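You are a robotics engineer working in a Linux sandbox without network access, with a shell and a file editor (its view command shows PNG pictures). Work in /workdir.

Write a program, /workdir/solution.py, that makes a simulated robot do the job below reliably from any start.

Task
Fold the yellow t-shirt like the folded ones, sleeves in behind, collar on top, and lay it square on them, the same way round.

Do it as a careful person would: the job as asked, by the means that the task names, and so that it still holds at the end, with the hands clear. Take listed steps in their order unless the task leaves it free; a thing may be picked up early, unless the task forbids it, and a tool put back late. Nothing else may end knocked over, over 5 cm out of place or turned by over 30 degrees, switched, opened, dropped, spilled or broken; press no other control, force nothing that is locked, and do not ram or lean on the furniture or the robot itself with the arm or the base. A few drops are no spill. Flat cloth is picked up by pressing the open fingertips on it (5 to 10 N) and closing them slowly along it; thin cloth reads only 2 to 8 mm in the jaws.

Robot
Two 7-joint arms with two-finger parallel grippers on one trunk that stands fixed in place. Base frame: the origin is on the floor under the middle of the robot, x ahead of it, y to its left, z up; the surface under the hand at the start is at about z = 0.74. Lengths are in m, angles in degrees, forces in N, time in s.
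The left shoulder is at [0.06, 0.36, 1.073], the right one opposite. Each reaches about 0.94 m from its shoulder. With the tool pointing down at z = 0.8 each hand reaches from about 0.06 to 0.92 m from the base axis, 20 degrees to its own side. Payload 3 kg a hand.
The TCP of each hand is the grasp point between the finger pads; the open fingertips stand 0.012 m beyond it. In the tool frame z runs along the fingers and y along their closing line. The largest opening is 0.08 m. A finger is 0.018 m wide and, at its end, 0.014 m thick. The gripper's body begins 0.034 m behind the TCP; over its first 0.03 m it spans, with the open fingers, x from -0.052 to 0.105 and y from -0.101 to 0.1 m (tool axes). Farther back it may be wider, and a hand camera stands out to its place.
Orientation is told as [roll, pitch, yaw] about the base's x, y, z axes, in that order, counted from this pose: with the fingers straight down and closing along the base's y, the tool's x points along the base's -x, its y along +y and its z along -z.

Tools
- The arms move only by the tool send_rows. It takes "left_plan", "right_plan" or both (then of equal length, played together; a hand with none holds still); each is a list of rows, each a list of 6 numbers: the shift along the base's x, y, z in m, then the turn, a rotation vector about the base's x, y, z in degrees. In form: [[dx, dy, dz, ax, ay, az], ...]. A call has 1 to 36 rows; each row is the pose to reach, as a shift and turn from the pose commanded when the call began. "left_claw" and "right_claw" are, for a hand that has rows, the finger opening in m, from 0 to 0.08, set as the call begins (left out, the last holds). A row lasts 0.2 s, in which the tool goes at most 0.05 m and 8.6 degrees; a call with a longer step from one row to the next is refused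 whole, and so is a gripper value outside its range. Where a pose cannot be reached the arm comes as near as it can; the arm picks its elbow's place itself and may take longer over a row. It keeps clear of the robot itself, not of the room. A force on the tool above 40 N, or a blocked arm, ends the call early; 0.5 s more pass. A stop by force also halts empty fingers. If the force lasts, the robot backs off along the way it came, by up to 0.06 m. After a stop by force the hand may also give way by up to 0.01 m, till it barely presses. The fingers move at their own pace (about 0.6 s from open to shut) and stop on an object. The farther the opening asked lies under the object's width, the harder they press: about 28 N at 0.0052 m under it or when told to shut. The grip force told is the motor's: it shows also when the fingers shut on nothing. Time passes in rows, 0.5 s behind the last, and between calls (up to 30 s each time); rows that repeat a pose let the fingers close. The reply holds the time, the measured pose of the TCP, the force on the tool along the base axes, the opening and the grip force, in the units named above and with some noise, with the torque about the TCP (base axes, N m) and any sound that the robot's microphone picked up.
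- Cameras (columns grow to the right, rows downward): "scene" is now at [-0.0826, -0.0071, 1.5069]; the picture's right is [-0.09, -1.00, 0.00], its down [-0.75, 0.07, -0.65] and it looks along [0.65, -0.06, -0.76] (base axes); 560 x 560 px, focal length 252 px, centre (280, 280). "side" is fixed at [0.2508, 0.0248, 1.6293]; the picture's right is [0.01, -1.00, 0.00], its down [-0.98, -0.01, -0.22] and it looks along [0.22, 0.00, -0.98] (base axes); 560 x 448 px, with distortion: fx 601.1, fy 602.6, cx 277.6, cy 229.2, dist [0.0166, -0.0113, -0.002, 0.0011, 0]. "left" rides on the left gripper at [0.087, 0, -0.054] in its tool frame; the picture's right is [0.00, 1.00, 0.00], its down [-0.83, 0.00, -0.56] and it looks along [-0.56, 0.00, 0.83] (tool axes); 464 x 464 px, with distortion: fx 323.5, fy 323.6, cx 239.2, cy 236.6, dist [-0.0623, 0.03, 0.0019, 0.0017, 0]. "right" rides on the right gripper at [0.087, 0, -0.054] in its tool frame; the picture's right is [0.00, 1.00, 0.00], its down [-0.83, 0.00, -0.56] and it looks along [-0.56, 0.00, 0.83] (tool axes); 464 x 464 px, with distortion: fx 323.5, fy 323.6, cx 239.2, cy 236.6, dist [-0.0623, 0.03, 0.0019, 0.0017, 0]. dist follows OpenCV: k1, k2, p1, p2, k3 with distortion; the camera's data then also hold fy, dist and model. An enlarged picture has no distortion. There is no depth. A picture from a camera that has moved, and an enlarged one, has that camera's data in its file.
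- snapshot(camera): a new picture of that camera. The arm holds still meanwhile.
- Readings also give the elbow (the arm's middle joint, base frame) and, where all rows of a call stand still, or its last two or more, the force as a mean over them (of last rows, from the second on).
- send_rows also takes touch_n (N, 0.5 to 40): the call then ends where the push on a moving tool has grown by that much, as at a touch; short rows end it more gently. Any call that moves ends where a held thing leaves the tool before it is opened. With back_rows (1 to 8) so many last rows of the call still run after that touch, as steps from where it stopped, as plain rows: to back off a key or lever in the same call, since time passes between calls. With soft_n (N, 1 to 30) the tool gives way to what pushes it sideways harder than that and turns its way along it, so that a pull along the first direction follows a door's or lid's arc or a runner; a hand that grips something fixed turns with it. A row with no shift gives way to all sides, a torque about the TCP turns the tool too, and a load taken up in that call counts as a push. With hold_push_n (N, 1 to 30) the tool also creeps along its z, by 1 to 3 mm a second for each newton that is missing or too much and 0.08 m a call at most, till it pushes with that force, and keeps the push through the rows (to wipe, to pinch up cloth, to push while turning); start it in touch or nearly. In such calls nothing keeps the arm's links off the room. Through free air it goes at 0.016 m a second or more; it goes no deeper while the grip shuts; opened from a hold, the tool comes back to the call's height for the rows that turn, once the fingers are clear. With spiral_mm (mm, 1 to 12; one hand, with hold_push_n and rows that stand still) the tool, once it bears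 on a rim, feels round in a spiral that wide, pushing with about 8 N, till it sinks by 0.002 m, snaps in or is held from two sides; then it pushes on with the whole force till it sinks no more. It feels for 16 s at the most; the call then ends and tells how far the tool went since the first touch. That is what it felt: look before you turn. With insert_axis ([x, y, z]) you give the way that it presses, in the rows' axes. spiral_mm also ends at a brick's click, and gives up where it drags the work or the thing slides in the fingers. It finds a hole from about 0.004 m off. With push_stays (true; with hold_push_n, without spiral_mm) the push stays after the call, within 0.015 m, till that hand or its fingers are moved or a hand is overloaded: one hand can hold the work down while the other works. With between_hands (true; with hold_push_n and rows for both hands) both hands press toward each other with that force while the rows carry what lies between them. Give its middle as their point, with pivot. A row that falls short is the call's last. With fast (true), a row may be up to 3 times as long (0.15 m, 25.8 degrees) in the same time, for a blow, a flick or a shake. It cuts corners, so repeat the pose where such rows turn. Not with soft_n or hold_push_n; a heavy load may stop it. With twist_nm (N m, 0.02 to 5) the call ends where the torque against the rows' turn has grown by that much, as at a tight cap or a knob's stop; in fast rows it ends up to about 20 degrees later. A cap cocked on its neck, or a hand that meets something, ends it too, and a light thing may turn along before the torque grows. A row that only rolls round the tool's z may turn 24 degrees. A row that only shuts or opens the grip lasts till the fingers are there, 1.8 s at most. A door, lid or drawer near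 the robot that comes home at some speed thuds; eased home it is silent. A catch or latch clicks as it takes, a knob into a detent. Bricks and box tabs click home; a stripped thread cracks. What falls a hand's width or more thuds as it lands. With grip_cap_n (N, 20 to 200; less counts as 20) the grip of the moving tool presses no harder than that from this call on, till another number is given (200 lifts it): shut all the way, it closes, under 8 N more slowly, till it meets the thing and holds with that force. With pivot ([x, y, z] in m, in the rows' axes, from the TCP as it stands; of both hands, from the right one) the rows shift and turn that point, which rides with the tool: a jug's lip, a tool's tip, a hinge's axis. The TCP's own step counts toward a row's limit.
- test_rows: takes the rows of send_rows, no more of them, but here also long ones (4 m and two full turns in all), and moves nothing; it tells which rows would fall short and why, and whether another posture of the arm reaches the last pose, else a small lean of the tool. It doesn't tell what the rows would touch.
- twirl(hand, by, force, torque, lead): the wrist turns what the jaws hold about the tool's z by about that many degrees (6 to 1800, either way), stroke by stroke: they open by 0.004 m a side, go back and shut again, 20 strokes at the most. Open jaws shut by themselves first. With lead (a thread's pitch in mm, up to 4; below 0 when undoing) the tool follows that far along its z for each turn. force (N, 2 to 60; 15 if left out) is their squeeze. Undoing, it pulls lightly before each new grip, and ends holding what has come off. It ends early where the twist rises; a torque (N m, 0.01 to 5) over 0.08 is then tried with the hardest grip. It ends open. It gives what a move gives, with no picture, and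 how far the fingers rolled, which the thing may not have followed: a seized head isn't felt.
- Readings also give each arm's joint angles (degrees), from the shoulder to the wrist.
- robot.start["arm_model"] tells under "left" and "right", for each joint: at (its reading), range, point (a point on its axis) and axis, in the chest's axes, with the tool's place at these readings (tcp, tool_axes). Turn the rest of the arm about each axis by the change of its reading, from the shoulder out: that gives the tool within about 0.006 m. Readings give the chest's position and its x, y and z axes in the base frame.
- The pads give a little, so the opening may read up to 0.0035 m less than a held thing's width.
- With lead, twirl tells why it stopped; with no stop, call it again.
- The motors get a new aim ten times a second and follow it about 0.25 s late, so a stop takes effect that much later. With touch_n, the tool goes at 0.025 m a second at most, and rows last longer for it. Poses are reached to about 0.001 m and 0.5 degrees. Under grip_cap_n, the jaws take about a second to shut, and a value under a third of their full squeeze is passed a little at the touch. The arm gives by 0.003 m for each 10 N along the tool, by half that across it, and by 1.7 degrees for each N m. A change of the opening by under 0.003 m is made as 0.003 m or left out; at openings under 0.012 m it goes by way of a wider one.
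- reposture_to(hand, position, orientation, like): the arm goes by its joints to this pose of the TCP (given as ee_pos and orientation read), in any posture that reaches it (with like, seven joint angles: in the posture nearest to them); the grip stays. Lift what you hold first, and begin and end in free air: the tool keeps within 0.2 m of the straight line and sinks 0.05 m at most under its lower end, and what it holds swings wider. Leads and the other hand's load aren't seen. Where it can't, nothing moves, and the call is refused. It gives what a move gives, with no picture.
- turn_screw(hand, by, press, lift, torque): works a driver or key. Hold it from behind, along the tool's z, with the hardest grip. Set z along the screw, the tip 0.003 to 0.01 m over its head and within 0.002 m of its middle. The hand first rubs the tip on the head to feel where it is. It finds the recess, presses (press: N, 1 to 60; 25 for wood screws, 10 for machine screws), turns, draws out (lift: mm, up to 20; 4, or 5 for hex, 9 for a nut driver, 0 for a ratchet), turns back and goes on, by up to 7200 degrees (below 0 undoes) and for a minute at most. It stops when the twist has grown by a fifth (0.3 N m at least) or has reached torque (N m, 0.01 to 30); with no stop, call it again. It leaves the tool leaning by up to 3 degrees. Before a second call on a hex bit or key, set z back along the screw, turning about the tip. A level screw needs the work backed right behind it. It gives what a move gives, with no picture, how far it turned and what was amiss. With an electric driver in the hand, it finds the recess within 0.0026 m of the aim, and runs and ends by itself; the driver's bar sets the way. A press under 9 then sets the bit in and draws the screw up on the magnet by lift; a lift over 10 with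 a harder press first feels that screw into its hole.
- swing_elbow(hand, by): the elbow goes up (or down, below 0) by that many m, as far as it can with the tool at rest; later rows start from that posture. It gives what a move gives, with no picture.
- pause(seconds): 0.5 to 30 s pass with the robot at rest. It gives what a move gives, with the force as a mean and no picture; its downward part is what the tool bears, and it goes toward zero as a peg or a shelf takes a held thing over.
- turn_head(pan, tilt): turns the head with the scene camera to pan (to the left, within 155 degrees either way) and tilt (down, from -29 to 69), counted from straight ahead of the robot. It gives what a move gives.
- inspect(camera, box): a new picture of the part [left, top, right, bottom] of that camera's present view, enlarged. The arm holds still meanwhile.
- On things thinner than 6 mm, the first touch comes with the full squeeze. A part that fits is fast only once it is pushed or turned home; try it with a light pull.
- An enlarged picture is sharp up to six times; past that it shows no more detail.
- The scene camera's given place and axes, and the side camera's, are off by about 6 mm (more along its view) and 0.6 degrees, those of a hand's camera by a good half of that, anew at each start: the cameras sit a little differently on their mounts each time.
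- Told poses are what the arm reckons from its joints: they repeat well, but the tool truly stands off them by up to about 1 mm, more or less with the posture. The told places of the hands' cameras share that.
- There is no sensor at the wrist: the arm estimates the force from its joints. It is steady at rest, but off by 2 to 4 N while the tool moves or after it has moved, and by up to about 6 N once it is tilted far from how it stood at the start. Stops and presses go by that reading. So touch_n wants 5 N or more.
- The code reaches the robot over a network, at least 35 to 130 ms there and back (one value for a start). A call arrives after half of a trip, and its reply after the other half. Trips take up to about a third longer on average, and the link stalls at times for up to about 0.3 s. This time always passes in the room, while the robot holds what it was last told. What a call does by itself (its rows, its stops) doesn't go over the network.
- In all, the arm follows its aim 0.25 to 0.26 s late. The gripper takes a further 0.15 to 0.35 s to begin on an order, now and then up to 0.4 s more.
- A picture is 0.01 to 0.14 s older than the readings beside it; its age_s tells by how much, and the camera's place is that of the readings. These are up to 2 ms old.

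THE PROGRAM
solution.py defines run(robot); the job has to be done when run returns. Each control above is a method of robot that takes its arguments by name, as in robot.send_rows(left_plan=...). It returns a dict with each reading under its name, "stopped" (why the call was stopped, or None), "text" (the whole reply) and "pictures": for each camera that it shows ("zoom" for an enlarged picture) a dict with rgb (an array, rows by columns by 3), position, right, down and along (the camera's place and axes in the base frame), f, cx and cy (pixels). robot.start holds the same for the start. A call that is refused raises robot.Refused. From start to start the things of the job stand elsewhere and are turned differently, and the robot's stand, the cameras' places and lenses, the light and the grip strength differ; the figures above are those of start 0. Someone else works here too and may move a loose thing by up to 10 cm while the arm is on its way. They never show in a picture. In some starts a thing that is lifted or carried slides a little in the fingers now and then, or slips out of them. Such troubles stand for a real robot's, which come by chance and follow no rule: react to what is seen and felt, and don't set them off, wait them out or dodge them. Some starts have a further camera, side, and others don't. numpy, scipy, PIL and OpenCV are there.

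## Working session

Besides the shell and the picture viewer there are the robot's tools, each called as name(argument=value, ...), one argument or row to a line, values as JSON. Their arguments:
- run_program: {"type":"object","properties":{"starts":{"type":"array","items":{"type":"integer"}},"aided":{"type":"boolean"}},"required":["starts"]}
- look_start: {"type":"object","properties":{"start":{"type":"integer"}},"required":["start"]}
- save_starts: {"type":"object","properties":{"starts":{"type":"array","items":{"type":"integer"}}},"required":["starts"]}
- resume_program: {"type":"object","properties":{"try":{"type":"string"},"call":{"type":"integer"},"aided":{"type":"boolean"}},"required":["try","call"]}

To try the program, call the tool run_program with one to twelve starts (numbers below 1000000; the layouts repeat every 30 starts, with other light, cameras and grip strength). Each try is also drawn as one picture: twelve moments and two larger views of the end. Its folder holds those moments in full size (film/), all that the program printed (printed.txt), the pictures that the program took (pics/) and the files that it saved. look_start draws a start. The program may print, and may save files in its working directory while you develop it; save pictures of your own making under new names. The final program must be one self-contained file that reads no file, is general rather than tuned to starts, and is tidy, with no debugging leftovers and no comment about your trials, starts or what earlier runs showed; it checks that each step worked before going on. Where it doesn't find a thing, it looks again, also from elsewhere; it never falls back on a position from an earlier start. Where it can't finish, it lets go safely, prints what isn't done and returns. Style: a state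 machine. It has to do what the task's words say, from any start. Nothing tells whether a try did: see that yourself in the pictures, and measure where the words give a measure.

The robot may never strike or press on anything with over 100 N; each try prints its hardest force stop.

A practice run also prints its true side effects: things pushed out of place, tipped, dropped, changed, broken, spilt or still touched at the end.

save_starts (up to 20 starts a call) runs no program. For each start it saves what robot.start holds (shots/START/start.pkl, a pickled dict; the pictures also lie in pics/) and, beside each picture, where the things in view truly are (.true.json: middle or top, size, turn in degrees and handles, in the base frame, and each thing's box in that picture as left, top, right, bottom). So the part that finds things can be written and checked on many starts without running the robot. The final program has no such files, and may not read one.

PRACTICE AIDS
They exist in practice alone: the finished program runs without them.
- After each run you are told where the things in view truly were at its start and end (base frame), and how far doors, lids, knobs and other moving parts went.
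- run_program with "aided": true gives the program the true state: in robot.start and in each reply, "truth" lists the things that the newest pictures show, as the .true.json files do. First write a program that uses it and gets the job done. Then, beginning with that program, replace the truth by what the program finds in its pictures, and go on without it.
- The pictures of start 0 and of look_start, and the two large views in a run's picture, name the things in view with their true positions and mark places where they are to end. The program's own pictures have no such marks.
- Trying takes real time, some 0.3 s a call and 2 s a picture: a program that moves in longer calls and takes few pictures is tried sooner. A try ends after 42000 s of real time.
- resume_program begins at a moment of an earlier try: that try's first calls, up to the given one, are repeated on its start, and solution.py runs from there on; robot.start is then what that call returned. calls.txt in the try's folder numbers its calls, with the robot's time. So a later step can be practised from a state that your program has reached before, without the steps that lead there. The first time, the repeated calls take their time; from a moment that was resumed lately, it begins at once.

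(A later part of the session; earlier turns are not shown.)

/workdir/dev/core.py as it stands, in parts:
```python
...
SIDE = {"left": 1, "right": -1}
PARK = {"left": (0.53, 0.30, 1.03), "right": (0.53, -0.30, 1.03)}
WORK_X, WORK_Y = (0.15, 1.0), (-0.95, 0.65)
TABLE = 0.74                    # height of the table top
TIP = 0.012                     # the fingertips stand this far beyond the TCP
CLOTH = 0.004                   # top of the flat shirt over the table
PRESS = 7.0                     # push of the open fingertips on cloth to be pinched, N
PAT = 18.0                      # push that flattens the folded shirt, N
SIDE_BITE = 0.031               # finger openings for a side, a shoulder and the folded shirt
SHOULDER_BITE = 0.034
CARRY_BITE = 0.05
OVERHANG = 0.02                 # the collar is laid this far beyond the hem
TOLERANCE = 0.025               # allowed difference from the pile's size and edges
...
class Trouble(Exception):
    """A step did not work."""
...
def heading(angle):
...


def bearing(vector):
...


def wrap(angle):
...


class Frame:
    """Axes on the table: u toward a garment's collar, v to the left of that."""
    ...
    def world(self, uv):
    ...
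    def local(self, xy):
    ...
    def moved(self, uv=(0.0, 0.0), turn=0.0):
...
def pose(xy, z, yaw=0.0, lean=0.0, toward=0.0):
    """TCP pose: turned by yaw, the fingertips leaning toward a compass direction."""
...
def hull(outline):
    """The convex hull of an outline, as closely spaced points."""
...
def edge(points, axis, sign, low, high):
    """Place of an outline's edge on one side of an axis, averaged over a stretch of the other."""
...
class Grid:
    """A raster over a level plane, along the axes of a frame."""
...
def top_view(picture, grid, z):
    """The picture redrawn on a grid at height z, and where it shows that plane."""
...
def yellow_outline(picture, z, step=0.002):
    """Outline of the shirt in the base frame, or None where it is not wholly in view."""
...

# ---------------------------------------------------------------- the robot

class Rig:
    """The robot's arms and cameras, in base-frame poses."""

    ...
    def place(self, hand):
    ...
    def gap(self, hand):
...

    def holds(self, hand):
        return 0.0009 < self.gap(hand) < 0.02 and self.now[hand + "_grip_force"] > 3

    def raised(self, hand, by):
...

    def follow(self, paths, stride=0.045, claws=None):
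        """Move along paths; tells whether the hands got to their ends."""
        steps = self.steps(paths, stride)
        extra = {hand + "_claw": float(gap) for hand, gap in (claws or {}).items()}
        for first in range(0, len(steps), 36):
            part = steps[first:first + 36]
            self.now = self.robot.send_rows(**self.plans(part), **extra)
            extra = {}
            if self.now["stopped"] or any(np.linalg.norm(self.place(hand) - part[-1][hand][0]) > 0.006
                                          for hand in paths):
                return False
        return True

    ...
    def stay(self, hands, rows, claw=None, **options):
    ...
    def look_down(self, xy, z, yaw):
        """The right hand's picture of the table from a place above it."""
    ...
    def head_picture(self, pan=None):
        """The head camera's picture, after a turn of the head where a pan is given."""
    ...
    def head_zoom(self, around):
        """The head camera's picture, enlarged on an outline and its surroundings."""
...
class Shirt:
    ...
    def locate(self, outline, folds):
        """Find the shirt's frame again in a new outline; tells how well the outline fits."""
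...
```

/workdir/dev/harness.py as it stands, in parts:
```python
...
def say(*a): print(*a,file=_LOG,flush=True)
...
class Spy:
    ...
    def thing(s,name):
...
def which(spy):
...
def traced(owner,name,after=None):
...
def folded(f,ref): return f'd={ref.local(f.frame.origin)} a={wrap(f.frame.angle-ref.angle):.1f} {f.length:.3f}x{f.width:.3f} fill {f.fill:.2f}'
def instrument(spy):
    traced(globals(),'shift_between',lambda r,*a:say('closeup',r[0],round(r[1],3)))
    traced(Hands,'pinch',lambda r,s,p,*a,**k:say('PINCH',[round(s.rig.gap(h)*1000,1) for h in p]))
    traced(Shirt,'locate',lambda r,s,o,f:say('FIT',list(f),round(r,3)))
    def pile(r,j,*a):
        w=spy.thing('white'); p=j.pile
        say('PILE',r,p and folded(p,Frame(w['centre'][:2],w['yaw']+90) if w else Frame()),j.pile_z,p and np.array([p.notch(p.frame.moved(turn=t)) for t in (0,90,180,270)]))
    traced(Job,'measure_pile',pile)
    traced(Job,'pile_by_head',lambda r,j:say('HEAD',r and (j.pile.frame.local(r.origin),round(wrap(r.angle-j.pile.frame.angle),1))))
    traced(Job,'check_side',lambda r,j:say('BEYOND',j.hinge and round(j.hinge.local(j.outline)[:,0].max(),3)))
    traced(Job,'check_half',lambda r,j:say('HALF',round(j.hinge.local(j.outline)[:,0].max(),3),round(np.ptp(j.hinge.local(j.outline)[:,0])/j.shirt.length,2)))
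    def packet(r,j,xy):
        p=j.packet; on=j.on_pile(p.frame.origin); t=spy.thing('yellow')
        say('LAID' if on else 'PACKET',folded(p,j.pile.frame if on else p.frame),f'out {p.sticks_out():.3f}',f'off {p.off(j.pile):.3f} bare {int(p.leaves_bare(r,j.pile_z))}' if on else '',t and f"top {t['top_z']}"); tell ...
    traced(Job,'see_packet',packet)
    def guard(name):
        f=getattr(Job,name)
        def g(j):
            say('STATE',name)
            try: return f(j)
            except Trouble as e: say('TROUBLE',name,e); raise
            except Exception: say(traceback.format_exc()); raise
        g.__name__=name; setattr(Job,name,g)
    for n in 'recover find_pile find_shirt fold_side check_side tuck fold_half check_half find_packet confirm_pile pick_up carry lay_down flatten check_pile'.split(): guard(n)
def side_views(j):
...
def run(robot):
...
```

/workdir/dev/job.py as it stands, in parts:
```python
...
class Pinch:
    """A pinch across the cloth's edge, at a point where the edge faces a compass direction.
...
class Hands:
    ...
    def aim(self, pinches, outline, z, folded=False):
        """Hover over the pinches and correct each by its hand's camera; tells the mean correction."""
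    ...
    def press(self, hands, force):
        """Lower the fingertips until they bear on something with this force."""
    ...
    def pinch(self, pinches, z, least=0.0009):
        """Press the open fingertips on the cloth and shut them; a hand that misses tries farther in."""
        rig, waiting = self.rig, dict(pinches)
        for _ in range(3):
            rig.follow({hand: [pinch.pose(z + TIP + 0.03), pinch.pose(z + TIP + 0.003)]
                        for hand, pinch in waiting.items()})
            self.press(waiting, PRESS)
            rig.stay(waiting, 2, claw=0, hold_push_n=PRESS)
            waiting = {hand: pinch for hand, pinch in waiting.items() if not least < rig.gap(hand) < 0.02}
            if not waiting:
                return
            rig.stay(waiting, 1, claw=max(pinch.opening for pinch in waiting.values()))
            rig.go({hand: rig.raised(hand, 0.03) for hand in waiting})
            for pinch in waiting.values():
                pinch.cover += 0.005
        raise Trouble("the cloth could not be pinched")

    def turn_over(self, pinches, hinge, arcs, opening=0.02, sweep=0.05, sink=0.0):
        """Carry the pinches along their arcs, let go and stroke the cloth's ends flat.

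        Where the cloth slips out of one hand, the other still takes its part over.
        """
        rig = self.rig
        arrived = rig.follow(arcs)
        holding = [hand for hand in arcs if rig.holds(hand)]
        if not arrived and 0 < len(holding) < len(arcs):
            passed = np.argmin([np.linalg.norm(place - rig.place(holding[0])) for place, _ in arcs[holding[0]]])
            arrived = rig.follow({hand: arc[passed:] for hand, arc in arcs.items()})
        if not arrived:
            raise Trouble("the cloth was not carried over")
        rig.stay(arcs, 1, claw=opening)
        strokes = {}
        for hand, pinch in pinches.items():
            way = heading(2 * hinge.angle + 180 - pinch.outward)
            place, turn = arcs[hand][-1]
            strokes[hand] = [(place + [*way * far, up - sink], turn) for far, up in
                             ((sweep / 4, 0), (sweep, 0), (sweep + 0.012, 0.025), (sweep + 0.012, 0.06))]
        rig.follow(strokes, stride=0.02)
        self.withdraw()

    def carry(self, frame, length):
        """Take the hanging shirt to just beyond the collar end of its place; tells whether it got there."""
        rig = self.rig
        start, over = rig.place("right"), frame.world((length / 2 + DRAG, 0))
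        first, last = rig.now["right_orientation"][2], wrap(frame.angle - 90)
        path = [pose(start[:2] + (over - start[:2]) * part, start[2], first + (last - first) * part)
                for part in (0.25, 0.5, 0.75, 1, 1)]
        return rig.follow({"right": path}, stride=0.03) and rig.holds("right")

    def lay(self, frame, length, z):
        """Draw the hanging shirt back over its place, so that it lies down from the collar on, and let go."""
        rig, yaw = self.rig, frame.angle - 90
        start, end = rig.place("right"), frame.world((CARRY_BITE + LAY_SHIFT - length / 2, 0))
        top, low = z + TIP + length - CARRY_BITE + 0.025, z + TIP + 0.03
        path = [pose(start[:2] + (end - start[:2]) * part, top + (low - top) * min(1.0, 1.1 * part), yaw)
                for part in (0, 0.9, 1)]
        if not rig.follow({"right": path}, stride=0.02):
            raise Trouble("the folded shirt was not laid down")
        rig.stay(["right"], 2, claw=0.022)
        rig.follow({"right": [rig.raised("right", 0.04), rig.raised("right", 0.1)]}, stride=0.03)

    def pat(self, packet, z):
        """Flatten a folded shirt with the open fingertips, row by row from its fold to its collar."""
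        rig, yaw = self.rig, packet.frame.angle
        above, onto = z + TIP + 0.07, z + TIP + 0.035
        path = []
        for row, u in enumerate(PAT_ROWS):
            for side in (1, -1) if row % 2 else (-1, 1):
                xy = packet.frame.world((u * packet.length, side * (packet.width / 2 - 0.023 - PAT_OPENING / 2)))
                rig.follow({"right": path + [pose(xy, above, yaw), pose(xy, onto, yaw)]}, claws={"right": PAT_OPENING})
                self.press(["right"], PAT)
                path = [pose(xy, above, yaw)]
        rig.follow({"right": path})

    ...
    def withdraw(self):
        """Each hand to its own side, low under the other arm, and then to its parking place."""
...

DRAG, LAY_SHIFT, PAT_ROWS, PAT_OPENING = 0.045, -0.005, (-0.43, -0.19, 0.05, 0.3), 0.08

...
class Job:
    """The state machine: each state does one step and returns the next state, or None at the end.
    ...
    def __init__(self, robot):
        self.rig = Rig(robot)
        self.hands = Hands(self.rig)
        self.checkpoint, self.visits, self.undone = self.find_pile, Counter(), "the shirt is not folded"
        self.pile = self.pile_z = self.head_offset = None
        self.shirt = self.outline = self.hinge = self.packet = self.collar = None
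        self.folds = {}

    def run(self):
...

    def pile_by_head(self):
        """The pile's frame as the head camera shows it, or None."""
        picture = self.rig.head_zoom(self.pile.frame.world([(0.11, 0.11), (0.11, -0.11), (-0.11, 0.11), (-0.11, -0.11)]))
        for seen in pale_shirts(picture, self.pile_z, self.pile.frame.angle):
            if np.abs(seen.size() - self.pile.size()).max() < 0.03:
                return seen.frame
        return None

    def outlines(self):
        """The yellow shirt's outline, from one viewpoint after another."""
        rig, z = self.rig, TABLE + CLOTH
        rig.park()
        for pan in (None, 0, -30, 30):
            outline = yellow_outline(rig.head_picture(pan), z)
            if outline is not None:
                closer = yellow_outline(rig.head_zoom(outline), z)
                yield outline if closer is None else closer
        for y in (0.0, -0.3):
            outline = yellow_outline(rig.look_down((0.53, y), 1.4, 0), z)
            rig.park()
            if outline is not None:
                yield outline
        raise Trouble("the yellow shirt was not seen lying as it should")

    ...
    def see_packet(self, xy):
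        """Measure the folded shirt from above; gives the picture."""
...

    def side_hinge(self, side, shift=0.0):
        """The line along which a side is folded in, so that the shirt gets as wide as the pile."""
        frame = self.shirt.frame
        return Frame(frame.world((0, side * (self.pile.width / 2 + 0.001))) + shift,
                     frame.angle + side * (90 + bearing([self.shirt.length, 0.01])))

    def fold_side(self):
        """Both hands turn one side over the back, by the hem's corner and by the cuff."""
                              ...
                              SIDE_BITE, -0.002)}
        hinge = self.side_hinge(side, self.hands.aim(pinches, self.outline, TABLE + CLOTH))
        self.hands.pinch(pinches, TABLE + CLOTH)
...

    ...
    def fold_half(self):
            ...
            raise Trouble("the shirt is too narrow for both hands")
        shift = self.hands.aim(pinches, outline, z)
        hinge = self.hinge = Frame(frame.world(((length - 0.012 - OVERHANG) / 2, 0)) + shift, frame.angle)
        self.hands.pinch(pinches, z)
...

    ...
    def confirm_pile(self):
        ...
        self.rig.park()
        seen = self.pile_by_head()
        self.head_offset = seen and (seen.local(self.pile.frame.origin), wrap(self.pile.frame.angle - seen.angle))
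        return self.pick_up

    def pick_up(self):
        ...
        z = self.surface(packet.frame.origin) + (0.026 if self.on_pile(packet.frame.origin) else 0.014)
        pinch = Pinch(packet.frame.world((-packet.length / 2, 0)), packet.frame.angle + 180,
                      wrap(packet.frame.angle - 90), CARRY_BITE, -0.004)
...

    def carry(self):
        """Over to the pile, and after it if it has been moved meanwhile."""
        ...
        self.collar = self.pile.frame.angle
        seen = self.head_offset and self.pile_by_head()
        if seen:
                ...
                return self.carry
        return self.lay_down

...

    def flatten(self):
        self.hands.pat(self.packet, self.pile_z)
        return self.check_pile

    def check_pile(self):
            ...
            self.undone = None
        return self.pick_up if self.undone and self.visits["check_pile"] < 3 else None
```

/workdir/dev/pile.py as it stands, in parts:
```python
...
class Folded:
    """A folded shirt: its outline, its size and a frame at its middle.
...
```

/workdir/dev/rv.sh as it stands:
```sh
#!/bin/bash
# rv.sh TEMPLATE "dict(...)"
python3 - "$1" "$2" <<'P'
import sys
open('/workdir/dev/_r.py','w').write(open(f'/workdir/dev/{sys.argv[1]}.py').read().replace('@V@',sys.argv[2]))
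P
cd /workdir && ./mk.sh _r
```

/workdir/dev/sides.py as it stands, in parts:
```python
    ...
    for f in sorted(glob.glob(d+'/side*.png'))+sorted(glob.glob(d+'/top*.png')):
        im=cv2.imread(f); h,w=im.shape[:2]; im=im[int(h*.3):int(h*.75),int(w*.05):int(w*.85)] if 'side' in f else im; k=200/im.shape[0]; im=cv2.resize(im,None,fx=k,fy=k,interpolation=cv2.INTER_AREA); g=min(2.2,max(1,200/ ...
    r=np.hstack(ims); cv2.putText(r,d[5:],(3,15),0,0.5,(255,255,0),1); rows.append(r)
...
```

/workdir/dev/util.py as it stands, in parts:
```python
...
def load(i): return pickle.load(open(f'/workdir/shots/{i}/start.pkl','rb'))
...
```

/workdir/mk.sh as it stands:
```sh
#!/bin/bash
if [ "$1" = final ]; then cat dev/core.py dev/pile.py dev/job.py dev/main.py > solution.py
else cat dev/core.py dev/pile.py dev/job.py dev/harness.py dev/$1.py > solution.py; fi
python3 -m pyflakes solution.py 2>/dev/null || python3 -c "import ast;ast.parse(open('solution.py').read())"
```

View /workdir/pics/m.png

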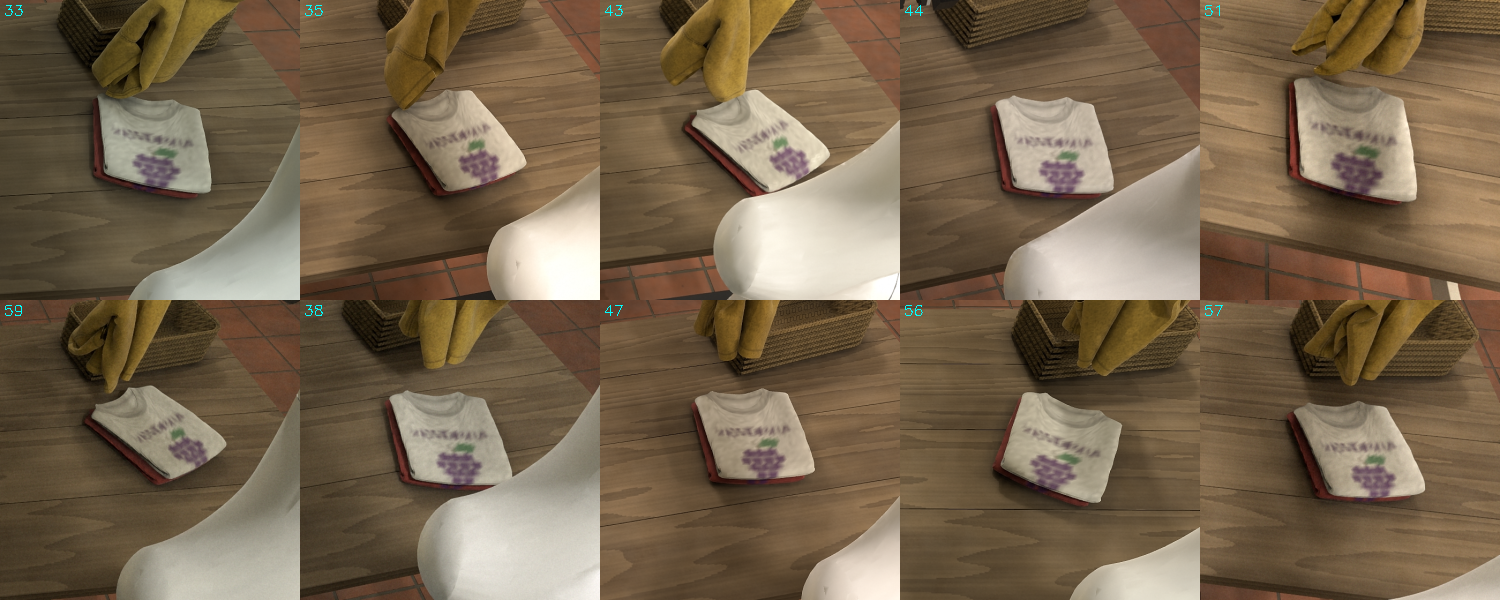

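```bash
cd /workdir && grep -m4 -B1 ^PINCH runs/019_start33/log.txt | tail -2 | cut -c1-170; grep -h '^PACKET\|^TRUTH packet' runs/019_start33/log.txt
cat > dev/r2.py <<'EOF'
def experiment(spy):
    V=dict(r=0.03,s=0.01,axle=0.10,low=0.018,climb=0.055,top=0.035,length=0.211,shift=-0.018,pile=((0.559,-0.566),-18),shots=1); V.update(@V@); say(V); globals().update(V)
    rig=Rig(spy); rig.upright={'left':[11.8,-2.5,5,135.9,0.1,46.6,16.7],'right':[11.3,0.9,4.5,126,-0.1,53.1,15.8]}
    frame=Frame(*pile); pz=0.769; rig.head_picture(); n=[0]
    def shot():
        c=rig.place('right')[:2]+0.07*heading(rig.now['right_orientation'][2]+90); n[0]+=1
        cv2.imwrite(f'top{n[0]}.png',rig.head_zoom(c+np.array([(0.03,0.03),(-0.03,-0.03)]))['rgb'][...,::-1])
    a0=(rig.now['right_orientation'][2]+90)%360; A0=rig.place('right')[:2]+axle*heading(a0); ap=frame.angle
    C0=A0+r*heading(a0+90); C1=frame.world((-length/2+0.05+shift+axle+s,r)); ae=bearing(C0-C1)
    def at(C,a,z,back=0): return pose(C-r*heading(a+90)+(back-axle)*heading(a),z+TIP,a-90)
    rig.follow({'right':[at(C0,a,TABLE+low) for a in np.linspace(a0,ae,8)]},stride=0.015); shot()
    D=np.linalg.norm(C0-C1)
    rig.follow({'right':[at(C1,ae,TABLE+low+0.015,min(D,0.36)),at(C1,ae,pz+climb,min(D,0.28)),at(C1,ae,pz+climb,0.17)]},stride=0.015); shot()
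    rig.follow({'right':[at(C1,ae,pz+top,0.08),at(C1,ae,pz+top)]},stride=0.015); shot()
    rig.follow({'right':[at(C1,a,pz+top) for a in np.linspace(ae,ap,12)]+[at(C1,ap,pz+0.03,-s)]},stride=0.015); shot()
    rig.stay(['right'],2,claw=0.022); rig.follow({'right':[rig.raised('right',0.04),rig.raised('right',0.1)]},stride=0.03)
    p=rig.look_down(frame.origin,1.15,frame.angle-90); cv2.imwrite(f'top9.png',p['rgb'][60:300,90:390,::-1])
    f=Folded(hull(yellow_outline(p,pz+0.022)),frame.angle); t=spy.thing('yellow'); print(folded(f,frame),t['top_z'],t['centre'][2],t['lies_open'])
EOF
sed -i 's/k=200\/im/k=260\/im/' dev/sides.py; dev/rv.sh r2 "dict()"
```

```text
#72 send t=125.6 w=1622 hold_p=7.0 right_=0.0 | r [0.519,-0.078,0.76] [0,0,100] Fz=8.6 gap=4.6 g=35 E=[0.28,-0.26,1.29] 
PINCH [4.6]
PACKET d=[0. 0.] a=0.0 0.211x0.180 fill 0.97 out 0.001  top 0.784
TRUTH packet mid [-0.008  0.002] [[0.091, 0.021], [0.092, -0.031], [0.02, 0.038], [-0.04, 0.044], [0.094, 0.011]] top 0.784 open 0.26
```

resume_program(
  try="019_start33",
  call=72,
  aided=true,
)

```text
start 33: the program ran to its end; ended at 152 s after 13 calls; force stops 0; side effects: none; picture: runs/020_start33/film.png
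truly, at the start (base frame, m): yellow t-shirt middle [0.562, -0.081, 0.742], its own corners (two of the hem, then the upper outer ends) [[0.357, -0.28, 0.742], [0.309, 0.05, 0.742], [0.639, 0.186, 0.743], [0.713, -0.314, 0.743]], the middle of its top edge [0.763, -0.051, 0.742], 100% lying open
truly, at the end (base frame, m): yellow t-shirt middle [0.557, -0.551, 0.796], its own corners (two of the hem, then the upper outer ends) [[0.658, -0.56, 0.799], [0.651, -0.592, 0.799], [0.586, -0.525, 0.812], [0.537, -0.501, 0.792]], the middle of its top edge [0.652, -0.566, 0.796], 23% lying open; folded white t-shirt middle [0.558, -0.579, 0.771], turned -122.0 degrees; folded red t-shirt middle [0.568, -0.564, 0.75], turned -110.0 degrees
d=[0.007 0.012] a=6.8 0.204x0.164 fill 0.96 0.824 0.796 0.23
```

```bash
cd /workdir; python3 dev/sides.py 020; grep send runs/020*/log.txt | cut -c1-150
```

```text
#2 send t=129.2 w=88 | r [0.492,-0.205,0.768] [0,0,23] Fz=-1.6 gap=4.2 g=35 E=[0.25,-0.28,1.33] 
#4 send t=134.3 w=168 | r [0.603,-0.473,0.836] [0,0,23] Fz=0.4 gap=4.6 g=35 E=[0.26,-0.38,1.33] 
#6 send t=137.5 w=229 | r [0.67,-0.629,0.815] [0,0,22] Fz=-0.6 gap=4.6 g=34 E=[0.32,-0.44,1.26] 
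#8 send t=143.1 w=365 | r [0.489,-0.543,0.812] [0,0,-108] Fz=0.1 gap=4.2 g=35 E=[0.25,-0.35,1.34] 
#10 send t=148.9 w=476 right_=0.022 | r [0.489,-0.544,0.812] [0,0,-108] Fz=0.9 gap=22.4 g=0 E=[0.25,-0.35,1.34] 
#11 send t=150.3 w=493 | r [0.489,-0.543,0.912] [0,0,-108] Fz=-0.1 gap=22.4 g=0 E=[0.15,-0.38,1.39] 
```

View /workdir/pics/m.png

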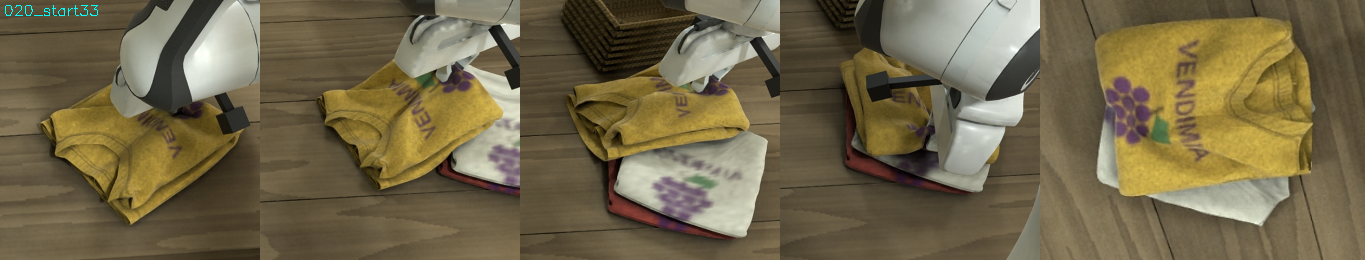

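```bash
cd /workdir && sed -i "s|cv2.imwrite(f'top{n\[0\]}.png'|&|; s|\['rgb'\]\[...,::-1\])$|['rgb'][...,::-1]); w=spy.thing('white'); print(w and (w['centre'][:2],w['yaw']),end=' ')|" dev/r2.py && dev/rv.sh r2 "dict(r=0,s=0,axle=0.07,climb=0.075,top=0.042)"
```

```text
(no output)
```

resume_program(
  try="019_start33",
  call=72,
  aided=true,
)

```text
start 33: the program ran to its end; ended at 148 s after 13 calls; force stops 0; side effects: none; picture: runs/021_start33/film.png
truly, at the start (base frame, m): yellow t-shirt middle [0.562, -0.081, 0.742], its own corners (two of the hem, then the upper outer ends) [[0.357, -0.28, 0.742], [0.309, 0.05, 0.742], [0.639, 0.186, 0.743], [0.713, -0.314, 0.743]], the middle of its top edge [0.763, -0.051, 0.742], 100% lying open
truly, at the end (base frame, m): yellow t-shirt middle [0.519, -0.524, 0.796], its own corners (two of the hem, then the upper outer ends) [[0.577, -0.452, 0.777], [0.605, -0.482, 0.794], [0.524, -0.48, 0.814], [0.473, -0.512, 0.79]], the middle of its top edge [0.582, -0.459, 0.784], 21% lying open; folded white t-shirt middle [0.558, -0.566, 0.771], turned -108.0 degrees; folded red t-shirt middle [0.568, -0.564, 0.75], turned -110.0 degrees
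([0.558, -0.566], -108.0) ([0.558, -0.566], -108.0) ([0.558, -0.566], -108.0) ([0.558, -0.566], -108.0) d=[-0.044  0.03 ] a=-30.7 0.161x0.189 fill 0.94 0.837 0.796 0.21
```

```bash
cd /workdir; python3 dev/sides.py 021
```

```text
(no output)
```

View /workdir/pics/m.png

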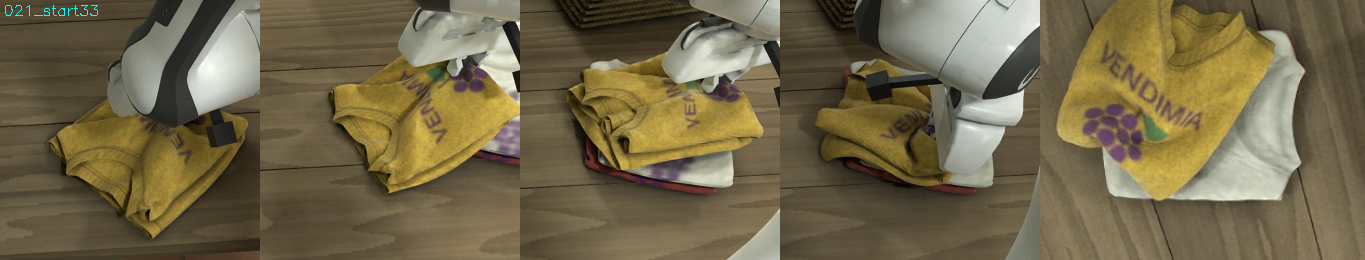

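```bash
cd /workdir && python3 - <<'EOF'
def sub(s,a,b):
    assert s.count(a)==1,(s.count(a),a); return s.replace(a,b)
s=open('dev/core.py').read()
s=sub(s,"PAT = 18.0 ","PAT = 12.0 ")
s=sub(s,"CARRY_BITE = 0.05\n","CARRY_BITE = 0.07\n")
s=sub(s,'''WORK_X, WORK_Y''' + ' = (0.15','''SHOULDER = {"left": (0.06, 0.36), "right": (0.06, -0.36)}
REACH = 0.81                    # of a hand on the table, level from its shoulder
WORK_X, WORK_Y = (0.15''')
s=sub(s,"def follow(self, paths, stride=0.045, claws=None):","def follow(self, paths, stride=0.045, claws=None, within=0.008):")
s=sub(s,"[0]) > 0.006\n","[0]) > within\n")
s=sub(s,'''    def holds(self, hand):
        return 0.0009 < self.gap(hand) < 0.02 and self.now[hand + "_grip_force"] > 3
''','''    def grip(self, hand):
        return self.now[hand + "_grip_force"]

    def holds(self, hand):
        return 0.0009 < self.gap(hand) < 0.02 and self.grip(hand) > 3
''')
s=sub(s,'''

# ---------------------------------------------------------------- the robot
''','''

def track(before, frame, after, z):
    """Where the folded shirt that one picture shows at a frame lies in a later one, or None."""
    step, reach, half = 0.002, 0.12, np.array([0.13, 0.11])
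    wide = Grid(frame, *zip(-half - reach, half + reach), step)
    scene, found = top_view(after, wide, z)[0], []
    for turn in range(-36, 37, 2):
        pattern = top_view(before, Grid(frame.moved(turn=-turn), *zip(-half, half), step), z)[0]
        _, score, _, cell = cv2.minMaxLoc(cv2.matchTemplate(scene, pattern, cv2.TM_CCOEFF_NORMED))
        found.append((score, frame.moved(step * np.array(cell[::-1]) - reach, turn)))
    score, frame = max(found, key=lambda match: match[0])
    return frame if score > 0.6 else None


# ---------------------------------------------------------------- the robot
''')
open('dev/core.py','w').write(s)

s=open('dev/job.py').read()
s=sub(s,'''            rig.stay(waiting, 2, claw=0, hold_push_n=PRESS)
''','''            rig.stay(waiting, 2, claw=0, hold_push_n=PRESS)
            if min(rig.grip(hand) for hand in waiting) < 20:
                rig.stay(waiting, 3)
''')
s=sub(s,"arrived = rig.follow(arcs)\n","arrived = rig.follow(arcs, within=0.025)\n")
s=sub(s,"for hand, arc in arcs.items()})\n","for hand, arc in arcs.items()}, within=0.025)\n")
a=s.index('        rig.stay(arcs, 1, claw=opening)'); b=s.index('    def carry(self, frame')
s=s[:a]+'''        self.release({hand: (arcs[hand][-1], 2 * hinge.angle + 180 - pinch.outward)
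                      for hand, pinch in pinches.items()}, opening, sweep, sink)
        self.withdraw()

    def release(self, ends, opening, sweep, sink=0.0):
        """Open the fingers a little and stroke each pinched edge flat, from a pose toward a compass direction."""
        self.rig.stay(ends, 1, claw=opening)
        self.rig.follow({hand: [(place + [*heading(way) * far, up - sink], turn) for far, up in
                                ((sweep / 4, 0), (sweep, 0), (sweep + 0.012, 0.025), (sweep + 0.012, 0.06))]
                         for hand, ((place, turn), way) in ends.items()}, stride=0.02)

    def pull(self, pinches, distance):
        """Slide the cloth over the table by its pinched edge."""
        paths = {hand: [pose(pinch.pose(0)[0][:2] + heading(pinch.outward) * distance * part,
                             TABLE + TIP + 0.014, pinch.yaw) for part in (0.2, 1)] for hand, pinch in pinches.items()}
        if not self.rig.follow(paths, stride=0.02, within=0.025):
            raise Trouble("the shirt was not pulled nearer")
        self.release({hand: (paths[hand][-1], pinch.outward) for hand, pinch in pinches.items()}, 0.02, 0.035)
        self.withdraw()

'''+s[b:]
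s=sub(s,'''        rig.stay(["right"], 2, claw=0.022)
        rig.follow({"right": [rig.raised("right", 0.04), rig.raised("right", 0.1)]}, stride=0.03)
''','''        self.release({"right": (path[-1], frame.angle + 180)}, 0.024, LAY_SWEEP)

    def spread(self, packet, z):
        """Smooth lengthwise creases out of a folded shirt by opening the fingers on it."""
        rig, yaw, path = self.rig, packet.frame.angle, []
        for u in SPREAD_ROWS:
            xy = packet.frame.world((u * packet.length, 0))
            rig.follow({"right": path + [pose(xy, z + TIP + 0.08, yaw), pose(xy, z + TIP + 0.04, yaw)]},
                       claws={"right": SPREAD_FROM} if not path else None)
            self.press(["right"], SPREAD)
            rig.stay(["right"], 2, claw=0.08)
            rig.follow({"right": [pose(xy, z + TIP + 0.08, yaw)]})
            rig.stay(["right"], 1, claw=SPREAD_FROM)
''')
s=sub(s,"above, onto = z + TIP + 0.07, z + TIP + 0.035","above, onto = z + TIP + 0.075, z + TIP + 0.042")
s=sub(s,"DRAG, LAY_SHIFT, PAT_ROWS, PAT_OPENING = 0.045, -0.005, (-0.43, -0.19, 0.05, 0.3), 0.08",
 "DRAG, LAY_SHIFT, PAT_ROWS, PAT_OPENING, LAY_SWEEP, SIDEWAYS = 0.06, -0.028, (-0.43, -0.19, 0.05, 0.3), 0.08, 0.0, 0.0\nSPREAD, SPREAD_FROM, SPREAD_ROWS = 5, 0.04, (0.0, 0.25)")
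s=sub(s,"self.pile = self.pile_z = self.head_offset = None","self.pile = self.pile_z = self.pile_view = None")
a=s.index('    def pile_by_head'); b=s.index('    def outlines')
s=s[:a]+s[b:]
s=sub(s,'''        seen = self.pile_by_head()
        self.head_offset = seen and (seen.local(self.pile.frame.origin), wrap(self.pile.frame.angle - seen.angle))
''','''        self.pile_view = self.rig.head_zoom(self.pile.outline), self.pile.frame
''')
a=s.index('        seen = self.head_offset and'); b=s.index('        return self.lay_down')
s=s[:a]+'''        now = track(*self.pile_view, rig.head_zoom(self.pile.outline), self.pile_z)
        if now and (np.linalg.norm(now.origin - self.pile.frame.origin) > 0.01 or abs(wrap(now.angle - self.collar)) > 5):
            self.pile.frame = now
            return self.carry
'''+s[b:]
s=sub(s,"packet.frame.world((-packet.length / 2, 0)), packet.frame.angle + 180","packet.frame.world((-packet.length / 2, SIDEWAYS)), packet.frame.angle + 180")
s=sub(s,'''    def flatten(self):
''','''    def flatten(self):
        self.hands.spread(self.packet, self.pile_z)
        self.see_packet(self.packet.frame.origin)
''')
s=sub(s,'''    def side_hinge(''','''    def out_of_reach(self, pinches):
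        """Whether the shirt has to come nearer for these pinches; notes by how much."""
        self.too_far = max(np.linalg.norm(pinch.pose(0)[0][:2] - SHOULDER[hand]) for hand, pinch in pinches.items()) - REACH
        return self.too_far > 0

    def pull_nearer(self):
        """Both hands draw the shirt toward the robot by its hem."""
        self.outline = next(self.outlines())
        self.shirt.locate(self.outline, self.folds)
        frame = self.shirt.frame
        points = frame.local(self.outline)
        pinches = {hand: Pinch(frame.world((0, side * max(0.07, side * edge(points, 1, side, 0.02, 0.08) - 0.03))),
                               frame.angle + 180, frame.angle - side * 90, SIDE_BITE, -0.002)
                   for hand, side in SIDE.items()}
        self.hands.aim(pinches, self.outline, TABLE + CLOTH)
        self.hands.pinch(pinches, TABLE + 2 * CLOTH)
        self.hands.pull(pinches, 1.2 * self.too_far + 0.015)
        return self.checkpoint

    def side_hinge(''')
s=sub(s,'''        hinge = self.side_hinge(side, self''','''        if self.out_of_reach(pinches):
            return self.pull_nearer
        hinge = self.side_hinge(side, self''')
s=sub(s,'''        shift = self.hands.aim(pinches, outline, z)
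''','''        if self.out_of_reach(pinches):
            return self.pull_nearer
        shift = self.hands.aim(pinches, outline, z)
''')
s=sub(s,"        self.folds = {}\n","        self.folds, self.too_far = {}, 0.0\n")
s=sub(s,'self.visits["check_pile"] < 3','self.visits["check_pile"] < RELAY')
s=sub(s,"\nSPREAD, SPREAD_FROM","\nRELAY = 2\nSPREAD, SPREAD_FROM")
open('dev/job.py','w').write(s)
s=open('dev/harness.py').read()
a=s.index("    traced(Job,'pile_by_head'"); b=s.index("    traced(Job,'check_side'")
s=s[:a]+"    traced(globals(),'track',lambda r,b,f,*a:say('HEAD',r and (f.local(r.origin),round(wrap(r.angle-f.angle),1))))\n    traced(Job,'out_of_reach',lambda r,j,p:say('REACH',round(j.too_far,3)))\n"+s[b:]
s=s.replace("'recover find_pile","'recover pull_nearer find_pile")
open('dev/harness.py','w').write(s)
EOF
cat > dev/e10.py <<'EOF'
def experiment(spy):
    k=which(spy); i=[3,5,8,13,14,16,17,21,24,26,27,29].index(k) if k else 0
    B=lambda b,s:dict(CARRY_BITE=b,LAY_SHIFT=s)
    V=[dict(),dict(LAY_SWEEP=0.035,SPREAD_FROM=0.02),dict(B(0.08,-0.031),SPREAD=3),dict(B(0.08,-0.028),LAY_SWEEP=0.035),dict(B(0.062,-0.025),SPREAD=8),dict(DRAG=0.09,LAY_SWEEP=0.035),
       dict(B(0.062,-0.025),SIDEWAYS=0.008,SPREAD_FROM=0.05),dict(DRAG=0.1,SPREAD_FROM=0.02,SPREAD=3),dict(DRAG=0.09,SPREAD=8),dict(B(0.08,-0.031),SPREAD_FROM=0.05),dict(LAY_SWEEP=0.035),dict(SPREAD=3)][i]
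    globals().update(V,RELAY=0); say(k,V)
    j=Job(spy); j.run()
EOF
./mk.sh e10 && python3 dev/mock.py | tail -c 700
cat > dev/t6.py <<'EOF'
import sys,glob,json,cv2,time,numpy as np
exec(open('dev/core.py').read())
def lp(f):
    p=json.load(open(f[:-4]+'.json')); p={k:np.array(v) if isinstance(v,list) else v for k,v in p.items()}; p['rgb']=cv2.imread(f)[...,::-1].copy(); return p
P={33:(.559,-.566,-18),35:(.454,-.435,11),38:(.462,-.554,-14),43:(.448,-.564,23),44:(.441,-.578,-15),47:(.554,-.437,-7),51:(.485,-.323,-2),59:(.553,-.597,26)}
Z={}
for s,(x,y,a) in P.items():
    d=f'runs/019_start{s}'; L=open(d+'/log.txt').read().split('\n'); I=[k for k,l in enumerate(L) if l.startswith('HEAD')][:2]
    Z[s]=[lp(sorted(glob.glob(d+'/pics/*zoom.png'))[sum(' inspect ' in l for l in L[:i])-1]) for i in I]
    f=Frame((x,y),a); t=time.time(); r=track(Z[s][0],f,Z[s][-1],0.769); print(s,r and (f.local(r.origin).round(3),r.angle-a),round(time.time()-t,2))
for a,b in ((33,38),(38,44),(44,38),(47,33),(43,44),(59,43)):
    r=track(Z[a][0],Frame(P[a][:2],P[a][2]),Z[b][-1],0.769); print(a,b,r and (r.origin.round(3),r.angle),P[b])
EOF
python3 dev/t6.py
```

```text
heck_side FIT [1] 0.651 FIT [1, -1] 0.986 BEYOND 0.002 > fold_half REACH -0.053 PINCH [3.0, 3.0] > check_half FIT [1, -1] 0.41 HALF 0.019 0.5 > find_packet PACKET d=[0. 0.] a=0.0 0.225x0.183 fill 0.99 out 0.001  top 0 > confirm_pile PILE True d=[ 0.46 -0.41] a=-18.0 0.226x0.184 fill 0.99 0.7720267194989932 [0.011 0.    0.    0.   ] > pick_up PINCH [8.0] > carry HEAD (array([0., 0.]), 0.0) > lay_down LAID d=[-0.  0.] a=-0.1 0.225x0.183 fill 0.99 out 0.001 off 0.001 bare 0 top 0 > flatten LAID d=[-0.  0.] a=0.1 0.225x0.183 fill 0.99 out 0.001 off 0.001 bare 0 top 0 > check_pile LAID d=[-0. -0.] a=0.1 0.225x0.184 fill 0.99 out 0.001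 off 0.001 bare 0 top 0 114
The shirt lies folded on the pile.
33 (array([0., 0.]), 0.0) 0.39
35 (array([0., 0.]), 0.0) 0.37
38 (array([0., 0.]), 0.0) 0.37
43 (array([0., 0.]), 0.0) 0.37
44 (array([0., 0.]), 0.0) 0.38
47 (array([0., 0.]), 0.0) 0.37
51 (array([0., 0.]), 0.0) 0.36
59 (array([0., 0.]), 0.0) 0.36
33 38 (array([ 0.475, -0.553]), -14.0) (0.462, -0.554, -14)
38 44 (array([ 0.424, -0.575]), -16.0) (0.441, -0.578, -15)
44 38 (array([ 0.48 , -0.555]), -13.0) (0.462, -0.554, -14)
47 33 (array([ 0.543, -0.557]), -19.0) (0.559, -0.566, -18)
43 44 (array([ 0.438, -0.566]), -13.0) (0.441, -0.578, -15)
59 43 (array([ 0.429, -0.557]), 22.0) (0.448, -0.564, 23)
```

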